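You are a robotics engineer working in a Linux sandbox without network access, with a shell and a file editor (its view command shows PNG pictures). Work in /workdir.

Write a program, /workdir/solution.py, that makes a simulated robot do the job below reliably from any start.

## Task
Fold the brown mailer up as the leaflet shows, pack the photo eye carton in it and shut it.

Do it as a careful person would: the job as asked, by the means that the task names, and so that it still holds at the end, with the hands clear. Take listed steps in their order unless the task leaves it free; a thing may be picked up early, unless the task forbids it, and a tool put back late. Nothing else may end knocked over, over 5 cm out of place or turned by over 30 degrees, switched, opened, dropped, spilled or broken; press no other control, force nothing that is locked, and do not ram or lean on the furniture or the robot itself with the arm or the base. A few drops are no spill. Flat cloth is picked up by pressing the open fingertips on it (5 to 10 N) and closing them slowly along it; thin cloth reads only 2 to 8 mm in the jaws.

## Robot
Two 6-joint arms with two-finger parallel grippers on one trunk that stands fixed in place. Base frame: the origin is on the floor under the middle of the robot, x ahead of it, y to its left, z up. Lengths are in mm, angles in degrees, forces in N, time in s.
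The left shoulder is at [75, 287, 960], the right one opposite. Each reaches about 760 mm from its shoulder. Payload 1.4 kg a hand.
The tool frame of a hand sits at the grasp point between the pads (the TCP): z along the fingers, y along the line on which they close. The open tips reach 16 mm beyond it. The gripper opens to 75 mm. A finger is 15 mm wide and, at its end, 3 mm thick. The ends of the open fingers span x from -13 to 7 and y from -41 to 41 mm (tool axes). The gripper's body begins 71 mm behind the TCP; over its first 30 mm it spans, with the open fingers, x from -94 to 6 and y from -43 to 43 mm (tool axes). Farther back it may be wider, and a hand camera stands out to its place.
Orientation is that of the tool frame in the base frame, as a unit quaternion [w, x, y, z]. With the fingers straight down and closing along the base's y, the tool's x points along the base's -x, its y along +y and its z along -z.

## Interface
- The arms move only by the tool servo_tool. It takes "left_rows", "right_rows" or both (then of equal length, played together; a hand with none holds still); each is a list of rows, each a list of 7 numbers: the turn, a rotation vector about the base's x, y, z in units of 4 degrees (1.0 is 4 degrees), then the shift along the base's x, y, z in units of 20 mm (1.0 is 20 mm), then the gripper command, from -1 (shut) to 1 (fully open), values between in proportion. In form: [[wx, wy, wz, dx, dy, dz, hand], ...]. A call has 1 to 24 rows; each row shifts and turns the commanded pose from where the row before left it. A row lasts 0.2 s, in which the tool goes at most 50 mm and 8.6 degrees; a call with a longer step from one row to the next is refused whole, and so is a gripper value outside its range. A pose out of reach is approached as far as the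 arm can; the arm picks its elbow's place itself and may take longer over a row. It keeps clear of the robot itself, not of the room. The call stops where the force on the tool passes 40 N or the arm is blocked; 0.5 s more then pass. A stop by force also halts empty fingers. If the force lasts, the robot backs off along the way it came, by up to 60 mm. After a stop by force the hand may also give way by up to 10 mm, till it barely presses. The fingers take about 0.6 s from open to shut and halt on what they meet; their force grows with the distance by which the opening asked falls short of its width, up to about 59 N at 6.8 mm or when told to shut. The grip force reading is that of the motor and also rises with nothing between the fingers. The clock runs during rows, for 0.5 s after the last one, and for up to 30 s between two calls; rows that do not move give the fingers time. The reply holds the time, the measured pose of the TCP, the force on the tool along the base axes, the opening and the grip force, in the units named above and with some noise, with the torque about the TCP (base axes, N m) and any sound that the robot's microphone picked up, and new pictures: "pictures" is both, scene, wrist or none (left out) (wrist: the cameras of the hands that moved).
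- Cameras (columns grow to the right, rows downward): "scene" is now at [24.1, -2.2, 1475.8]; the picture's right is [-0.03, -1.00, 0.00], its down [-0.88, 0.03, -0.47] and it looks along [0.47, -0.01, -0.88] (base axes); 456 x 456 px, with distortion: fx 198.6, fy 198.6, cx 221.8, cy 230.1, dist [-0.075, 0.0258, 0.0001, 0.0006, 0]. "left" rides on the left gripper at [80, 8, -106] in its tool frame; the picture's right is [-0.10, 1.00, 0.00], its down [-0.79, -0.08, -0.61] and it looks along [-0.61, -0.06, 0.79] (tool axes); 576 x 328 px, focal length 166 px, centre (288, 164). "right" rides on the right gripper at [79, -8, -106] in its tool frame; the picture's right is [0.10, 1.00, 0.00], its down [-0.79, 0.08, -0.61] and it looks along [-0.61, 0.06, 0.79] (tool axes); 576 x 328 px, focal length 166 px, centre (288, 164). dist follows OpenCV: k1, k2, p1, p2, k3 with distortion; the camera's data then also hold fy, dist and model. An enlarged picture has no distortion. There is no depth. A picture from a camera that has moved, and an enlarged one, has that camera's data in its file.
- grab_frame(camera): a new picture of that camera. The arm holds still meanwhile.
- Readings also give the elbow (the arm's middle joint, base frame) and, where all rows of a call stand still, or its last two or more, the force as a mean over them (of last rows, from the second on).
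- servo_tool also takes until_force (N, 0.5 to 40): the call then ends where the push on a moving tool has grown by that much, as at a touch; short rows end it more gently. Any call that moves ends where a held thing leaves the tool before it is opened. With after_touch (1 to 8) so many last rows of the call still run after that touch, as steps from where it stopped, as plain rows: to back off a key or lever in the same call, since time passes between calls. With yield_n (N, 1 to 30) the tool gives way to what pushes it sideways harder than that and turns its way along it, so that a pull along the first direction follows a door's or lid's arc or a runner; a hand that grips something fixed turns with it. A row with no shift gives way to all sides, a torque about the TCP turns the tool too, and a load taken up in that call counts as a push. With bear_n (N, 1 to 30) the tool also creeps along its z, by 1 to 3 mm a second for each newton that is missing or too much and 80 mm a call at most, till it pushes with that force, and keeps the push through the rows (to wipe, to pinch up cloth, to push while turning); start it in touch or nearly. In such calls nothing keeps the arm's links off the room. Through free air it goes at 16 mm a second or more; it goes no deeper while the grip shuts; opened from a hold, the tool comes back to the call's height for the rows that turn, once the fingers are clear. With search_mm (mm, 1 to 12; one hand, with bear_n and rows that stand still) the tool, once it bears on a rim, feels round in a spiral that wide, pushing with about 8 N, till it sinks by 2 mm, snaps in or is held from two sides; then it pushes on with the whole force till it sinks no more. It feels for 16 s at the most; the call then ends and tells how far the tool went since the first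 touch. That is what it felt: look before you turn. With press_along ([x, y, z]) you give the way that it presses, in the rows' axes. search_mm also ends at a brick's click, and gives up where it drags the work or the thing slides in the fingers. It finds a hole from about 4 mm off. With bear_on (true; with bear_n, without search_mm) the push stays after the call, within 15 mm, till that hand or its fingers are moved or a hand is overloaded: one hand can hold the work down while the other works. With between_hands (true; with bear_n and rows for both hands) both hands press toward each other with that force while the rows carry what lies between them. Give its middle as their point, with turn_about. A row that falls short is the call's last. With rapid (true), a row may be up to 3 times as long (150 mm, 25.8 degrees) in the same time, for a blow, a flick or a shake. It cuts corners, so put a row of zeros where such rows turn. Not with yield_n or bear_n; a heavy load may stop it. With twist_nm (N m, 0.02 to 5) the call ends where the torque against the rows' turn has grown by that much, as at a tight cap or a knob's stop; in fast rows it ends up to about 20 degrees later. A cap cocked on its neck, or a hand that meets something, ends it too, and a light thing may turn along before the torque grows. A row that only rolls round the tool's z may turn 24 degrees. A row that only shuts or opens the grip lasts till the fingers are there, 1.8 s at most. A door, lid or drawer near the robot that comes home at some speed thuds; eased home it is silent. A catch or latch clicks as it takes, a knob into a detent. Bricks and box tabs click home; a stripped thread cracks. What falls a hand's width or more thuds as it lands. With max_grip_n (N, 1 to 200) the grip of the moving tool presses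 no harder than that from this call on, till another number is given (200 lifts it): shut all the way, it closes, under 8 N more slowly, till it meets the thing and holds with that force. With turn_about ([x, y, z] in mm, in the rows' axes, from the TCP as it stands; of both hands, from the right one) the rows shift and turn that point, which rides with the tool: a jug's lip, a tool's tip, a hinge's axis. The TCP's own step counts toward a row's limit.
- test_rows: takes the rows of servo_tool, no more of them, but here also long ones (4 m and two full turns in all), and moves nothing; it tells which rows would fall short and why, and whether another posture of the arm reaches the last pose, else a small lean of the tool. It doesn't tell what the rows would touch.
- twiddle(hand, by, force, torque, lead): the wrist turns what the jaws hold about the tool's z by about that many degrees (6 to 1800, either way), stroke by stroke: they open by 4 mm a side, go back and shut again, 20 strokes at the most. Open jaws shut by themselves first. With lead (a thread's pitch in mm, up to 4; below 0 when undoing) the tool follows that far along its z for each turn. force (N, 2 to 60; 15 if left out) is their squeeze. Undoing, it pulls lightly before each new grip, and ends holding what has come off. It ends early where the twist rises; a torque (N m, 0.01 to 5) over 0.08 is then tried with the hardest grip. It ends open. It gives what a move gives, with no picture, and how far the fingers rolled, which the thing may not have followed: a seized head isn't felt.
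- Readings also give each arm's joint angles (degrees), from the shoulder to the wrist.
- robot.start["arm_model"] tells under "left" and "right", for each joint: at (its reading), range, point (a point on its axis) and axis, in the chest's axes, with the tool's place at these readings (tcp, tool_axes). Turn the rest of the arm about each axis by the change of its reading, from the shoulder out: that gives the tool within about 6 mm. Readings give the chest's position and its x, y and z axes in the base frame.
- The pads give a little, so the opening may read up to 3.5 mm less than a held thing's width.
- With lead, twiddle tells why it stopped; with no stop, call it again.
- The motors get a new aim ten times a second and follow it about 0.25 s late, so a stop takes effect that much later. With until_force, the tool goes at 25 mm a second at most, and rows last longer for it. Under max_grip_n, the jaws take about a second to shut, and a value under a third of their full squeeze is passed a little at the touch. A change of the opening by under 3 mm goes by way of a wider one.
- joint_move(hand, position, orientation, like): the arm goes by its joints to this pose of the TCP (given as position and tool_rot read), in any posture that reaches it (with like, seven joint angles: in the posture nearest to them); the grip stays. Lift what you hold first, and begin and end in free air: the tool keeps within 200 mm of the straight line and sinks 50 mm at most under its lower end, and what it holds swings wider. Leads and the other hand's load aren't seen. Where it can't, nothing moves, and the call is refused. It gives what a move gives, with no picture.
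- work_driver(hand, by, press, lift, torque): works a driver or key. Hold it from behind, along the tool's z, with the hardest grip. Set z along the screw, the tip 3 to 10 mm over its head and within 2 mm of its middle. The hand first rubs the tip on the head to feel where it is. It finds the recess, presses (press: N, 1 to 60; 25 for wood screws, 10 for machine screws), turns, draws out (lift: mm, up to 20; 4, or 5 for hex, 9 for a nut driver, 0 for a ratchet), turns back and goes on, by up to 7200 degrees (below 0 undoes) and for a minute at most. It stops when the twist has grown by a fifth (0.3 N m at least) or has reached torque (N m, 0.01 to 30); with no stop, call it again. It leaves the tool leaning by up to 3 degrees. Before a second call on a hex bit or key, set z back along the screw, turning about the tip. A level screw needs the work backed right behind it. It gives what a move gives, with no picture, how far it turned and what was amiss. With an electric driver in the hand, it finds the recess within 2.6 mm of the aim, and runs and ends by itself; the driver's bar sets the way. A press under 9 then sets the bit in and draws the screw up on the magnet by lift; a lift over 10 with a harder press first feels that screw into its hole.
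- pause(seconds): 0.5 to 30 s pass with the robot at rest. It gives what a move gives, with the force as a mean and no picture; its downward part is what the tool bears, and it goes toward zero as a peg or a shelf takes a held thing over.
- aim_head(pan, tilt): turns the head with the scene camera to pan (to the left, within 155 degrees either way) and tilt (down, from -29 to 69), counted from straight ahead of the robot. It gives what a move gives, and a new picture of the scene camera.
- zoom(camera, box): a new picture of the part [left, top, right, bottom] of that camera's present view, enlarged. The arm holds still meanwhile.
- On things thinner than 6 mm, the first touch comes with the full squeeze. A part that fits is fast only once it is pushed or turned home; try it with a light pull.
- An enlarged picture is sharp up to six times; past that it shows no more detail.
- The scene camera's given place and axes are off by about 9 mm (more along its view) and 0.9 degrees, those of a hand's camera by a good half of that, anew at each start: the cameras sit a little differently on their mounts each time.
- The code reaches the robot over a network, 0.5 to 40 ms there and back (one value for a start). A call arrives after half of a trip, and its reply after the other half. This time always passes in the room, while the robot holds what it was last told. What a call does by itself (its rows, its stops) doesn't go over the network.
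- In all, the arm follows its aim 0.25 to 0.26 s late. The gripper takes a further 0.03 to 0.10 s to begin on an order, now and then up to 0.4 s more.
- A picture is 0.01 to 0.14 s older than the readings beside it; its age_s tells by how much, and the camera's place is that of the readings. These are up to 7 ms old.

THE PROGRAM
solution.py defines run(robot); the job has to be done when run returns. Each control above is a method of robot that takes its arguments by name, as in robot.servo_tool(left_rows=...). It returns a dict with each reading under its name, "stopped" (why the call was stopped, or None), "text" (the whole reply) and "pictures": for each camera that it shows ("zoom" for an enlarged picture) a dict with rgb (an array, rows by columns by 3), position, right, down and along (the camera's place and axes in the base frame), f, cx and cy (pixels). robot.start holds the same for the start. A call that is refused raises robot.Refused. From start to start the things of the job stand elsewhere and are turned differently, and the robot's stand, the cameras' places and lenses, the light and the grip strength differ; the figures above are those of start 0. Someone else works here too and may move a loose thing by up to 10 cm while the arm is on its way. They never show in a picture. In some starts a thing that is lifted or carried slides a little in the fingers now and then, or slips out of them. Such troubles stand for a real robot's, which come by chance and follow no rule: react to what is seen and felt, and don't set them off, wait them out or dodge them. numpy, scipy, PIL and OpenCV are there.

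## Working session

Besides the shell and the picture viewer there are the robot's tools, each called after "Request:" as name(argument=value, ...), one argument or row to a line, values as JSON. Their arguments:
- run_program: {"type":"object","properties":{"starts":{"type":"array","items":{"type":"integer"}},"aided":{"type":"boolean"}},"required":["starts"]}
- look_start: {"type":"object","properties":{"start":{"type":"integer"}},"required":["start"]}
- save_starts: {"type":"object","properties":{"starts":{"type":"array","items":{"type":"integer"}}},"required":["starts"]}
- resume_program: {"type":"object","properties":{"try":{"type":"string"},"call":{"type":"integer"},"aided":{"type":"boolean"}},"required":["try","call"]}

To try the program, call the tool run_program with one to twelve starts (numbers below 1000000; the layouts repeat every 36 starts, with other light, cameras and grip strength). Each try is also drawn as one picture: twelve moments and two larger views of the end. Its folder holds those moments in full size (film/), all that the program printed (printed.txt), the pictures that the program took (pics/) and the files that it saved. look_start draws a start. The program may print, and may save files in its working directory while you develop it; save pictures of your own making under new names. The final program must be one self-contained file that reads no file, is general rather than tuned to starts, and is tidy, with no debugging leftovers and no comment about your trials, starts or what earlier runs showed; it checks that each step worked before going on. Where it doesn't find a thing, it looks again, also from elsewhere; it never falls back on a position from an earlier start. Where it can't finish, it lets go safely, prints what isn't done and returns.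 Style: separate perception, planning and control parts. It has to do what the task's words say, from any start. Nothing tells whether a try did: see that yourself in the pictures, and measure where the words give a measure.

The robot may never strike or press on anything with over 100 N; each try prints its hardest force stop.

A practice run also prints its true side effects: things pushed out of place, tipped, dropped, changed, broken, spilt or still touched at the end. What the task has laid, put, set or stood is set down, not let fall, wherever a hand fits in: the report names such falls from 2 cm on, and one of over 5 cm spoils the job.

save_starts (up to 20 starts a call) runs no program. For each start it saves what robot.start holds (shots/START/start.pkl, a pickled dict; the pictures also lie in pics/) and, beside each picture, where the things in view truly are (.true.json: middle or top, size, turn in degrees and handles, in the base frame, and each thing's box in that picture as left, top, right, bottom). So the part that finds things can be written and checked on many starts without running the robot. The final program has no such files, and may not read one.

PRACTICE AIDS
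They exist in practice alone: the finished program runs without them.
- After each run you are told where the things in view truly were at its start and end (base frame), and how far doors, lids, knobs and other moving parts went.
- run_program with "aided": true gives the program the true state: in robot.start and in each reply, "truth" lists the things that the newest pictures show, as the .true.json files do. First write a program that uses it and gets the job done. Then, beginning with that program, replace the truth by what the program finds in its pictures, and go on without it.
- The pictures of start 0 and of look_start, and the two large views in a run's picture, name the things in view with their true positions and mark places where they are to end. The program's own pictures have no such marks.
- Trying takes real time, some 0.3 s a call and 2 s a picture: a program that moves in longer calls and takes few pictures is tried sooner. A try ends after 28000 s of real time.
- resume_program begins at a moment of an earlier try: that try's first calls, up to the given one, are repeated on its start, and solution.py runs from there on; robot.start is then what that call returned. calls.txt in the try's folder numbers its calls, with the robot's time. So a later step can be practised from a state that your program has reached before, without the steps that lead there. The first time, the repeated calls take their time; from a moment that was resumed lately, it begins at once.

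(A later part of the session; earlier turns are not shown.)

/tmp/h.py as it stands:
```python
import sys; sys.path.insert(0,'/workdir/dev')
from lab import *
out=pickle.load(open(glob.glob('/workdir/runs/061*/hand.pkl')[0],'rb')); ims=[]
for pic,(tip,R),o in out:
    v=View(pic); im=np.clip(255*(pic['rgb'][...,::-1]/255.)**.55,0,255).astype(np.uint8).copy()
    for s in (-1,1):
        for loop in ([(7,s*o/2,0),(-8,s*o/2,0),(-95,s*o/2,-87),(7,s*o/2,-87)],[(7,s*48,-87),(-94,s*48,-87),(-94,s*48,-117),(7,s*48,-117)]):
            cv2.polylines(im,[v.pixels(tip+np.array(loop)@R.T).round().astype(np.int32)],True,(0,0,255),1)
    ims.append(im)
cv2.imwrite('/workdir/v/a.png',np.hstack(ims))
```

```bash
cd /workdir; ls; wc -l src/*; cat solution.py; cat dev/h.py
```

```text
build.py
data
dev
last.sh
pics
runs
sh2.sh
shots
show.sh
solution.py
src
start0
tools
v
   107 src/a_geom.py
   164 src/b_card.py
   139 src/c_arm.py
   321 src/d_see.py
   561 src/e_strokes.py
   258 src/f_places.py
   221 src/g_ctl.py
   415 src/h_job.py
  2186 total
import sys; sys.path.insert(0,'/workdir/dev')
from h import *
def prep(j): j.mailer=j.mailer.bent(side_angles('left',False))
def run(robot):
    go(robot,'108_start6',209,tries=1,only=('Lo','Lt','Li','B','F','LB'),stop='tuck_ears_r')
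"""dev harness: logs estimates against the truth, saves looks and states"""
import sys,pickle,glob,os,time,builtins,traceback
sys.path.insert(0,'/workdir/dev')
import sol
from sol import *
np.set_printoptions(precision=1,suppress=True,linewidth=220)
_f=[]
def print(*a,**k):
    if not _f: _f.append(open('log.txt','w') if os.getcwd()!='/workdir' else sys.stdout)
    builtins.print(*a,**k,file=_f[0],flush=True)
sol.print=print
TN={'left outer wall':'left outer','left wall top':'left top','left inner wall':'left inner','right outer wall':'right outer','right wall top':'right top','right inner wall':'right inner','front wall':'front','back wall':'back','lid':'lid','tuck flap':'flap','left lid wing':'left wing','right lid wing':'right wing','left front ear':'left front ear','right front ear':'right front ear','left back ear':'left back ear','right back ear':'right back ear'}
AB=dict(zip(TN.values(),'Lo Lt Li Ro Rt Ri F B lid flap Lw Rw LF RF LB RB'.split()))
def truth(r): return {t['name']:t for t in r.get('truth',[])}
def tangles(r):
    T=truth(r); return {a:T['brown mailer '+k]['now'] for k,a in TN.items() if 'brown mailer '+k in T}
def tplace(r):
    T=truth(r); m=T.get('brown mailer')
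    if m is None: return None
    A=[(0,0)];B=[m['centre'][:2]]
    for k,v in(('left outer wall',(-93,0)),('right outer wall',(93,0)),('front wall',(0,-56.5)),('back wall',(0,56.5))):
        t=T.get('brown mailer '+k)
        if t: A.append(v);B.append(t['pivot'][:2])
    A=np.array(A,float);B=np.array(B,float); a=A-A.mean(0);b=B-B.mean(0)
    y=np.radians(m['yaw']); s=(a[:,0]*b[:,1]-a[:,1]*b[:,0]).sum()+4000*np.sin(y); c=(a*b).sum()+4000*np.cos(y)
    yaw=np.degrees(np.arctan2(s,c)); return Place(*(B.mean(0)-turn(EZ,yaw)[:2,:2]@A.mean(0)),yaw)
def extra(r): return [l for l in r['text'].split('\n') if not l.startswith(('left_','right_','chest','head','time','left joints','right joints','stops so far'))]
class S: job=None; gauge=None; n=0; last=None; view=None; share=[]; t0=time.time(); verbose=(); peek=(); step=''; stop=None; keep=True; angles={}
class Rob:
    def __init__(s,robot): s._r=robot; s.start=robot.start; s.Refused=robot.Refused
    def __getattr__(s,k):
        f=getattr(s._r,k)
        def g(**a):
            r=f(**a); S.n+=1; S.last=r; S.angles.update(tangles(r))
            if k=='servo_tool':
                e=extra(r)
                if r['stopped'] or e: print(f'   #{S.n} !',*[x[:90] for x in e or [r['stopped']]])
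            return r
        return g
def gauged(P):
    if P is None or S.gauge is None: return P
    a,b=S.gauge; return Place(*b.world(a.local(P.origin))[:2],P.yaw-a.yaw+b.yaw)
_blank=Job.find_blank
def find_blank(s):
    r=_blank(s)
    if r and tplace(S.last): S.gauge=(tplace(S.last),s.mailer.place)
    return r
Job.find_blank=find_blank
_fit=sol.fit_mailer
def fit(view,m,sp):
    r=_fit(view,m,sp); S.view=view; S.share.append(r[1]); return r
sol.fit_mailer=fit
_scene=Eyes.scene
def scene(s,*a,**k):
    v=_scene(s,*a,**k); S.zoom=S.last; return v
Eyes.scene=scene
_look=Job.look
def look(s,expected=None,doubtful=(),search=False,**k):
    S.share=[]; start=s.mailer
    try: _look(s,expected,doubtful,search,**k)
    finally:
        P=gauged(tplace(S.last)); A=tangles(S.last); m=s.mailer; t=''
        if P: t=f'err{P.local(m.place.origin)[:2]}{wrap(m.place.yaw-P.yaw):.1f} mv{start.place.local(P.origin)[:2].round()}{wrap(P.yaw-start.place.yaw):.0f} '
        names=[n for n in NAMES[1:] if n in doubtful or n in (expected or ()) and not n.endswith(('top','inner')) or (n in A and abs(A[n]-m.angle(n))>(14 if 'ear' in n or n.endswith(('top','inner')) else 6))]
        t+=' '.join(f"{AB[n]}{m.angle(n):.0f}/{A[n]:.0f}" if n in A else f"{AB[n]}{m.angle(n):.0f}/?" for n in names)
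        print(f'#{S.n} look',sys._getframe(1).f_code.co_name,' '.join(f'{x:.2f}' for x in S.share),t)
        if S.keep and S.view is not None:
            v=S.view; pic=S.zoom['pictures']['zoom']
            pickle.dump(dict(n=S.n,pic={**pic,'rgb':cv2.imencode('.png',pic['rgb'])[1]},position=v.position,rot=v.rot,hidden=np.packbits(v.hidden),start=(start.place.values(),start.angles),expected=expected,doubtful=doubtful,search=search,true=(P and P.values(),A),est=(m.place.values(),m.angles),step=S.step,who=sys._getframe(1).f_code.co_name),open('looks.pkl','ab'))
Job.look=look
def peek(tag=''):
    j=S.job; r=S.last
    try: j.eyes.scene(j.mailer.bent({'back':60}).points(),10)
    except Exception as e: print('peek failed',e)
    A=tangles(S.last); P=gauged(tplace(S.last)); M=j.mailer.place; T=truth(S.last)
    w=[T['brown mailer '+k]['centre'] for k in ('tuck flap','lid','right lid wing','left lid wing') if 'brown mailer '+k in T]
    if 'back' not in A and w and P: c=tplace(S.last).local(w[0]); A['back']=bearing((c[1]-56.5,c[2]-1.5))
    return ' '.join(f'{AB[k]}={v:.0f}' for k,v in A.items() if abs(v)>1.5 and (not S.only or AB[k] in S.only))+(f' dM{M.local(P.origin)[:2]}{wrap(P.yaw-M.yaw):.0f}' if P else '')
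S.only=(); S.fine=False
_play=Hands.play
def play(s,strokes):
    if S.fine and S.step in S.peek: strokes=[it._replace(paths={h:[g]}) for it in strokes for h,gs in it.paths.items() for g in gs]
    for it in strokes:
        _play(s,[it])
        if S.step in S.verbose or S.step in S.peek:
            h=next(iter(it.paths)); M=S.job.mailer.place; p,R=s.pose(h); g=s.goal[h]; f=vec(SIGN[h],1,1); n=S.n
            print(f' #{n}',h[0],M.local(p)*f,'e',(p-g.tip)@M.rot*f,f'{np.linalg.norm(to_rotvec(R@g.rot.T)):.0f}d o{s.opening(h):.1f} g{s.reply[h+"_grasp_force"]:.0f}',peek() if S.step in S.peek and not it.settle else '')
Hands.play=play
def save(j):
    r=j.hands.robot; j.hands.robot=j.eyes.robot=None
    try: pickle.dump((j,S.gauge,S.angles),open(f'state{S.n}.pkl','wb'))
    finally: j.hands.robot=j.eyes.robot=r
_attempt=Job.attempt
class Halt(Exception): pass
def attempt(s,text,step,*a,**k):
    S.step=step+''.join('_'+x[0] for x in a)
    if S.step==S.stop: raise Halt
    save(s); print(f'== #{S.n} {S.step} t{time.time()-S.t0:.0f}')
    if S.tries: k['tries']=S.tries
    return _attempt(s,text,step,*a,**k)
S.tries=None
Job.attempt=attempt
_places=Planner.places
def places(s,start,cartons):
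    r=_places(s,start,cartons); print('places',f'd{s.edge.offset:.0f}',len(cartons),*[f'{n[:2]}({p.origin[0]:.0f},{p.origin[1]:.0f},{p.yaw:.0f})' for n,p in r[0].items()],f'{r[1]:.1f}'); return r
Planner.places=places
_carton=sol.find_carton
def carton(view,mask,floor=0.0):
    c,miss=_carton(view,mask,floor); T=truth(S.last).get('photo eye carton')
    if mask is view.yellow:
        t=''
        if c and T:
            P=gauged(Place(*T['centre'][:2],T['yaw'])); t=f"err{P.local(c.place.origin)[:2]}{wrap(c.place.yaw-P.yaw,180):.0f} z{T['centre'][2]-730:.0f} tilt{T['tilt']}"
        print(f'#{S.n} carton',sys._getframe(1).f_code.co_name,c and c.place.values().round(),c and c.size[2],f'{miss:.1f}',t)
    return c,miss
sol.find_carton=carton
_transfer=Planner.transfer
def transfer(s,c,m):
    r=_transfer(s,c,m); print('transfer',f'{r[2]:.1f} back',-r[1].rot[:,2]@m.place.rot,'x',r[1].rot[:,0]@m.place.rot); return r
Planner.transfer=transfer
def go(robot,run=None,n=0,**k):
    for a,b in k.items(): setattr(S,a,b)
    rob=Rob(robot); S.n=n; S.last=robot.start
    if run:
        j,S.gauge,S.angles=pickle.load(open(glob.glob(f'/workdir/runs/{run}*/state{n}.pkl')[0],'rb')); j.hands.robot=j.eyes.robot=rob
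        if j.planner: j.planner.stages=Planner(j.planner.arms,None,None,None).stages
    else: j=Job(rob)
    S.job=j
    if 'prep' in k: k['prep'](j)
    try:
        j.work(); print('DONE',' '.join(f'{AB[k]}={v:.0f}' for k,v in S.angles.items()))
    except Halt: save(j); print(f'== #{S.n} halted')
    except Failure as f: print('GAVE UP',f,' '.join(f'{AB[k]}={v:.0f}' for k,v in S.angles.items()))
    except Exception: print(traceback.format_exc()[-900:])
    print(f'calls {S.n} real {time.time()-S.t0:.0f}s cpu {time.process_time():.0f}s sim {j.hands.reply["time"]:.0f}s')
```

```bash
cd /workdir; cat src/h_job.py
```

```text
# ----------------------------------------------------------------------------------- the job

WORK_AREA = vec(470, 40, TABLE)
GLANCES = (0, 62), (25, 55), (-25, 55)
LOOSE_CREASES = 'back', 'front', 'left outer', 'right outer'


def require(condition, complaint):
    if not condition:
        raise Failure(complaint)


class Job:
    """The steps of the job. Each one checks its result and can be begun anew with parked hands."""

    def __init__(self, robot):
        self.hands = Hands(robot)
        self.eyes = Eyes(robot, self.hands)
        self.mailer = self.carton = self.planner = self.places = None
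        self.holder = self.grip = self.leaning_hand = None
        self.left_to_do = [
            ('find the mailer and the carton', 'survey'), ('learn where the hands are', 'calibrate'),
            ('make room for the work', 'make_room'), ('crease the front and back walls', 'crease_walls'),
            ('stand the back wall up', 'raise_back'), ('stand the front wall up', 'raise_front'),
            *[(f'{text} on the {hand}', step, hand) for hand in HANDS
              for text, step in (('fold the ears in', 'tuck_ears'), ('lock the side wall', 'lock_side'))],
            ('pack the carton', 'pack'), *[(f'fold the {hand} wing', 'fold_wing', hand) for hand in HANDS],
            ('fold the flap', 'fold_flap'), ('shut the lid', 'shut_lid')]

    def work(self):
        while self.left_to_do:
            self.attempt(*self.left_to_do[0])
            self.left_to_do.pop(0)

    def attempt(self, text, step, *arguments, tries=4):
        for count in range(tries):
            try:
                if count and self.mailer:
                    self.look(search=True)
                return getattr(self, step)(*arguments)
            except Failure as failure:
                print(f'Trouble in the step "{text}": {failure}.')
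                self.withdraw()
        raise Failure(text)

    def withdraw(self):
        """Let go of everything and park both hands."""
        for hand in sorted(HANDS, key=lambda hand: hand in (self.holder, self.leaning_hand)):
            for _ in range(3):
                try:
                    self.hands.back_off(hand)
                    self.hands.park(hand)
                    break
                except Failure:
                    continue
        self.holder = self.leaning_hand = None

    def play(self, *strokes):
        self.hands.play(placed(chain(*strokes), self.mailer.place))

    def own_tip(self, hand):
        return self.mailer.place.local(self.hands.tip(hand)) * vec(SIGN[hand], 1, 1)

    # Looking

    def look(self, expected=None, doubtful=(), search=False):
        """Measure the mailer anew, starting from the expected angles; doubtful creases are scanned."""
        start, changed = self.mailer.bent(expected or {}), tuple(expected or ())
        fits = [] if search else [measure_mailer(self.eyes.scene(start.points(), 30), start, changed, doubtful)]
        if search or fits[0][1] < 0.55:
            start = search_mailer(self.eyes.scene(start.points(), 140), start, 130, np.arange(-45, 46, 5))
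            view = self.eyes.scene(start.points(), 30)
            fits.append(measure_mailer(view, start, changed, doubtful))
            if fits[-1][1] < 0.65:
                mailer, share = measure_mailer(view, start, changed, (*LOOSE_CREASES, *doubtful))
                fits.append((mailer, share - 0.05))
        mailer, share = max(fits, key=lambda fit: fit[1])
        require(share > 0.35, 'the mailer does not look as it should')
        self.mailer = mailer

    def find_blank(self):
        wide = self.eyes.scene(WORK_AREA[None], 520)
        mailer = search_mailer(wide, Mailer(Place(*WORK_AREA[:2], 0), {}), 330, np.arange(-180, 180, 5))
        close = self.eyes.scene(mailer.points(), 45)
        mailer, _ = fit_mailer(close, mailer, {})
        found = locate_camera(close, mailer.place, vec(12, 12, 12, 0.9, 0.9, 0.9))
        if found:
            self.eyes.learn(found[0])
            self.mailer = mailer
        return found

    def find_carton(self, floor=0.0):
        """Find the yellow carton: where it was, then on the whole table, then with the head turned."""
        home = self.hands.reply['head pan, tilt']
        for glance in ('near', 'wide', *GLANCES[1:]):
            if glance in GLANCES:
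                self.eyes.aim(*glance)
            near = glance == 'near' and self.carton
            view = self.eyes.scene(self.carton.corners(), 130) if near else self.eyes.scene(WORK_AREA[None], 620)
            carton, miss = find_carton(view, view.yellow, floor)
            if carton and (not near or miss > 2.5):
                view = self.eyes.scene(carton.corners(), 70)
                carton, miss = find_carton(view, view.yellow, floor)
            if glance in GLANCES:
                self.eyes.aim(*home)
            if miss < 6:
                self.carton = carton
                return
        raise Failure('the photo eye carton is not to be seen')

    def survey(self):
        self.hands.park(*HANDS)
        for glance in (None, *GLANCES):
            if glance:
                self.eyes.aim(*glance)
            if self.find_blank():
                break
        require(self.mailer, 'the mailer is not to be seen')
        wide = self.eyes.scene(self.mailer.place.world([(0, 0, 0)]) + vec(110, -60, 0), 470)
        edge, (green, _) = find_edge(wide, self.mailer.place), find_carton(wide, wide.green)
        require(edge, 'the edge of the table is not to be seen')
        self.planner = Planner(self.hands.arms, edge, find_leaflet(wide, self.mailer, edge), [green] if green else [])
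        self.find_carton()

    def calibrate(self, chosen=slice(None)):
        """Fit each arm's errors to what its camera sees of the flat blank."""
        for hand, arm in self.hands.arms.items():
            place, sightings = self.mailer.place, []
            for goal in list(self.planner.lookouts(hand, place))[chosen]:
                self.hands.play([stroke(hand, goal, speed=35, spin=7), stroke(hand, goal)])
                view, mount = self.eyes.wrist(hand)
                found = locate_camera(view, place, vec(15, 15, 15, 4, 4, 4))
                if found:
                    weight = np.linalg.inv(np.linalg.cholesky(found[1] + np.diag(vec(0.5, 0.5, 0.4, 0.09, 0.09, 0.08) ** 2)))
                    sightings.append(Sighting(self.hands.joints(hand), self.hands.lead(hand), mount, view.position,
                                              view.rot, weight))
                    arm.learn(arm.sightings + sightings)
            self.hands.play([stroke(hand, raised(self.hands.goal[hand], 70), speed=35)])
            self.hands.park(hand)
            self.look()
            unmoved = np.abs(self.mailer.place.values() - place.values()).max() < 2.5
            arm.sightings += sightings if unmoved else []
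            arm.learn(arm.sightings)
            require(len(arm.sightings) >= 4, 'the hand did not get enough views of the blank')

    # Sliding and holding

    def slide_carton(self, target):
        start = self.carton.place
        outline = self.carton._replace(place=Place(0, 0, 0)).shell() - TABLE * EZ
        route = self.planner.route(outline, start, target)
        paths = {'right': self.planner.pressing('right', route, (0, 0, self.carton.size[2]), 24, force=5)[0]}
        self.hands.hover(paths, 90, 45)
        view, _ = self.eyes.wrist('right')
        seen, _ = find_carton(view, view.yellow)
        if seen and np.linalg.norm(seen.place.origin - start.origin) < 15:
            self.hands.drag(paths)
        else:
            self.hands.hover(paths, 90)
        self.hands.park('right')
        self.find_carton()

    def make_room(self):
        """Plan the places of the work, and slide the carton aside if it is in their way."""
        for _ in range(3):
            self.places, margin = self.planner.places(self.mailer.place, [self.carton])
            if margin > 0.75:
                return
            places, better = self.planner.places(self.mailer.place, [])
            if better < margin + 0.2:
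                return
            shapes = [self.mailer] + [Mailer(places[name], stage.angles) for name, stage in self.planner.stages.items()]
            self.slide_carton(self.planner.spare_spot(self.carton, np.vstack([shape.points(RIM[::3]) for shape in shapes])))
        self.places, _ = self.planner.places(self.mailer.place, [self.carton])

    def slide_to_edge(self):
        """Slide the blank till its front wall overhangs the table."""
        target = self.places['scoop']
        for _ in range(6):
            start = self.mailer.place
            rim = self.planner.edge.beyond(start.world((SCOOP_GRIP.x, -109.3, 0)))
            if abs(rim + OVERHANG) < 7 and np.abs((start.values() - target.values()) * vec(1, 1, 4)).max() < 18:
                return
            route = self.planner.route(card_points(self.mailer.angles, RIM[::4]), start, target, [self.carton])
            paths = self.planner.drag_blank(route, [self.carton])
            self.hands.hover(paths, 100, 30)
            self.look()
            if np.linalg.norm(self.mailer.place.origin - start.origin) < 12:
                self.hands.drag(paths)
                self.mailer = self.mailer._replace(place=target)
            else:
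                self.hands.hover(paths, 100)
            self.hands.park(*HANDS)
            self.look(search=True)
        raise Failure('the blank does not slide to the edge')

    def check_grip(self):
        """Make sure that the holder still pinches the front wall, and note where."""
        rot, shift = panel_poses(self.mailer.angles)['front']
        x, y, z = (self.own_tip(self.holder) - shift) @ rot
        require(0.8 < self.hands.opening(self.holder) < 5 and abs(z) < 8 and -104 < y < -66,
                'the front wall is not between the fingers')
        self.grip = self.grip._replace(x=x, y=y)

    def let_go(self):
        hand = self.holder or self.leaning_hand
        if hand:
            self.play(leave_front(hand, self.grip, self.mailer.angle('front')) if self.holder else leave_wall(hand))
            self.holder = self.leaning_hand = None
            self.hands.park(hand)

    def pinch_front(self, hand, stage):
        """Get the front wall between the fingers; a flat one is scooped up at the table's edge."""
        self.let_go()
        self.look()
        self.grip, angle = SCOOP_GRIP if stage == 'walls' else HOLD_GRIP[hand], self.mailer.angle('front')
        if angle < 38:
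            self.slide_to_edge()
            if abs(self.mailer.angle('back')) + abs(angle) < 5:
                self.calibrate(slice(1, None, 2))
                self.slide_to_edge()
            self.holder = hand
            self.play(scoop_front())
            self.look({'front': 52})
        else:
            self.holder, end = hand, 90 if angle > 70 else angle
            self.play(take_front(hand, self.grip, angle), [stroke(hand, front_grip(self.grip, end, 6))])
            self.look({'front': end})
        self.check_grip()

    def bring(self, stage, hand):
        """Hold the mailer by its front wall at the place of a stage."""
        if self.holder != hand:
            self.pinch_front(hand, stage)
        start, target = self.mailer.place, self.places[stage]
        if np.abs((start.values() - target.values()) * vec(1, 1, 3)).max() > 16:
            angle = 55 if self.mailer.angle('front') < 75 else 90
            self.hands.park(OTHER[hand])
            hold = front_grip(self.grip, angle)
            outline = card_points(self.mailer.angles, RIM[::4])
            self.hands.play(carry(hand, hold, self.planner.route(outline, start, target, [self.carton], hand, hold)))
            self.mailer = self.mailer._replace(place=target)
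            self.look({'front': angle - 1})
            self.check_grip()

    def lean_on(self, hand):
        """Hold the tray by a side wall at its last place."""
        if self.leaning_hand != hand:
            self.let_go()
            self.hands.park(*HANDS)
            self.look()
            self.leaning_hand = hand
            self.play(hold_wall(hand))
            self.look()
            require(abs(self.own_tip(hand)[2] - WALL_HOLD[hand].tip[2]) < 7, 'the hand has missed the side wall')

    # Folding

    def crease_walls(self):
        self.bring('walls', 'right')
        self.play(pitch_floor(self.grip))
        self.look({'front': 70, 'back': 30}, ['back'])
        require(self.mailer.angle('back') > 15, 'the back wall is not creased')
        self.check_grip()

    def raise_back(self):
        self.bring('walls', 'right')
        self.play(push_back_over(self.grip, self.mailer.angle('back')))
        self.play(crush_back(self.grip, self.own_tip('left')))
        self.look({'front': 92, 'back': 85, 'left back ear': -20, 'right back ear': -20}, ['back'])
        require(self.mailer.angle('back') > 72, 'the back wall does not stand')
        self.check_grip()

    def raise_front(self):
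        self.bring('walls', 'right')
        self.play(push_front_over(self.grip))
        self.holder = None
        self.play(crush_front(self.own_tip('right')))
        self.hands.park(*HANDS)
        self.look({'front': 85, 'left front ear': -20, 'right front ear': -20}, ['front'])
        require(self.mailer.angle('front') > 70, 'the front wall does not stand')

    def tuck_ears(self, hand):
        ears = [f'{hand} {wall} ear' for wall in ('front', 'back')]
        self.bring(hand, OTHER[hand])
        self.play(fold_ears(hand))
        self.look({ear: 80 for ear in ears}, ['back', *ears])
        require(min(map(self.mailer.angle, ears)) > 55, 'an ear sticks out')
        self.check_grip()

    def lock_side(self, hand):
        outer, clicks = f'{hand} outer', self.hands.clicks
        self.bring(hand, OTHER[hand])
        if self.mailer.angle(outer) < 12:
            self.play(roll_box(self.holder, self.grip))
            self.look({outer: 21}, [outer])
            self.check_grip()
            require(self.mailer.angle(outer) > 12, 'the side wall is not creased')
        if self.mailer.angle(f'{hand} inner') < 30:
            self.play(raise_side(hand), stand_lid_up(hand), bend_side_in(hand))
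        else:
            self.play(regain_side(hand))
        self.mailer = self.mailer.bent(side_angles(hand, locked=False))
        self.play(roll_side_in(hand))
        for _ in range(4):
            if self.hands.clicks == clicks:
                self.play(squeeze_side(hand, self.own_tip(hand)[2]))
                self.play(rub_side_down(hand, self.own_tip(hand)[2]))
        self.play(leave_side(hand))
        self.look({**side_angles(hand, self.hands.clicks > clicks), 'back': 85}, [outer])
        if self.hands.clicks == clicks and self.mailer.angle(outer) > 80:
            self.play(press_side_top(hand))
            self.look(side_angles(hand, self.hands.clicks > clicks), [outer])
        require(self.hands.clicks > clicks and self.mailer.angle(outer) > 80, 'the tabs have not clicked home')

    # Packing and shutting

    def carton_is_packed(self):
        view = self.eyes.scene(self.mailer.points(), 30)
        carton, miss = find_carton(view, view.yellow, 2 * HALF)
        return carton and miss < 8 and (np.abs(self.mailer.place.local(carton.corners()))[:, :2] < (92, 62)).all()

    def reach_carton(self):
        """Bring the open hand over the carton; gives the goals to grip it, carry it and set it down."""
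        for _ in range(5):
            self.find_carton()
            grip, drop, margin = self.planner.transfer(self.carton, self.mailer)
            via, room = self.planner.carrying(grip, drop, self.mailer)
            if min(margin, room) < 0.25:
                self.slide_carton(self.planner.spare_spot(self.carton, self.mailer.points(RIM[::3]), 470))
                continue
            self.hands.play([stroke('right', raised(grip, 70), speed=30, spin=8, settle=3)])
            view, _ = self.eyes.wrist('right')
            seen, miss = find_carton(view, view.yellow)
            if miss < 10 and np.linalg.norm(seen.place.origin - self.carton.place.origin) < 12:
                return moved(grip, *(seen.place.origin - self.carton.place.origin)), via, drop
            self.hands.park('right')
        raise Failure('the hand does not get at the carton')

    def pack(self):
        def held():
            return self.hands.opening('right') > width - 4.5

        if self.holder:
            self.bring('lid', self.holder)
            self.let_go()
        self.hands.park(*HANDS)
        self.look()
        if self.carton_is_packed():
            return
        grip, via, drop = self.reach_carton()
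        drop, width = to_own(drop, self.mailer.place, 'right'), self.carton.size[1]
        way = way_into_tray(drop)
        try:
            self.hands.play(grip_carton(grip, width, via))
            self.look()
            require(held(), 'the carton is not between the fingers')
            self.play(lower_carton(way, drop, width))
            require(self.own_tip('right')[2] < drop.tip[2] + 16, 'the carton does not go down into the tray')
        except Failure:
            if held():
                now = self.hands.anchor('right')._replace(force=NO_FORCE)
                self.hands.play(lower_carton([raised(now, TABLE + 85 - now.tip[2]), raised(via, 30)], grip, width))
                self.hands.play(leave_carton(grip))
            raise
        self.play(leave_carton(drop, way[::-1]))
        self.hands.park('right')
        self.look()
        require(self.carton_is_packed(), 'the carton does not lie in the tray')

    def lid_angles(self):
        return {name: self.mailer.angle(name) for name in ('back', 'lid')}

    def fold_wing(self, hand):
        wing = f'{hand} wing'
        self.lean_on(OTHER[hand])
        self.look(doubtful=[wing])
        if self.mailer.angle(wing) < 25:
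            self.play(bend_wing(hand, self.lid_angles()))
        self.play(crush_wing(hand, self.lid_angles(), max(self.mailer.angle(wing), 47)))
        self.hands.park(hand)
        self.look({wing: 92}, [wing])
        require(self.mailer.angle(wing) > 72, 'the wing sticks out')

    def fold_flap(self):
        self.lean_on('left')
        self.play(bend_flap('right', self.lid_angles(), max(self.mailer.angle('flap'), 0)))
        self.hands.park('right')
        self.look({'flap': 53}, ['flap'])
        require(self.mailer.angle('flap') > 35, 'the flap is not creased')

    def shut_lid(self):
        def now():
            return to_own(self.hands.anchor('right'), self.mailer.place, 'right')

        self.lean_on('left')
        self.play(lower_lid('right', sum(self.lid_angles().values()) - 90, self.mailer.angle('flap')))
        self.play(enter_flap('right', now()))
        self.play(press_lid('right', now()))
        self.hands.park('right')
        self.let_go()
        self.look({'back': 90, 'lid': 90, 'flap': 92}, ['lid'])
        require(sum(self.lid_angles().values()) > 174, 'the lid does not stay shut')


def run(robot):
    job = Job(robot)
    try:
        job.work()
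        print('The mailer is folded, packed and shut.')
    except (Failure, robot.Refused) as trouble:
        job.withdraw()
        print(f'Gave up ({trouble}). Not done:', '; '.join(step[0] for step in job.left_to_do))
```

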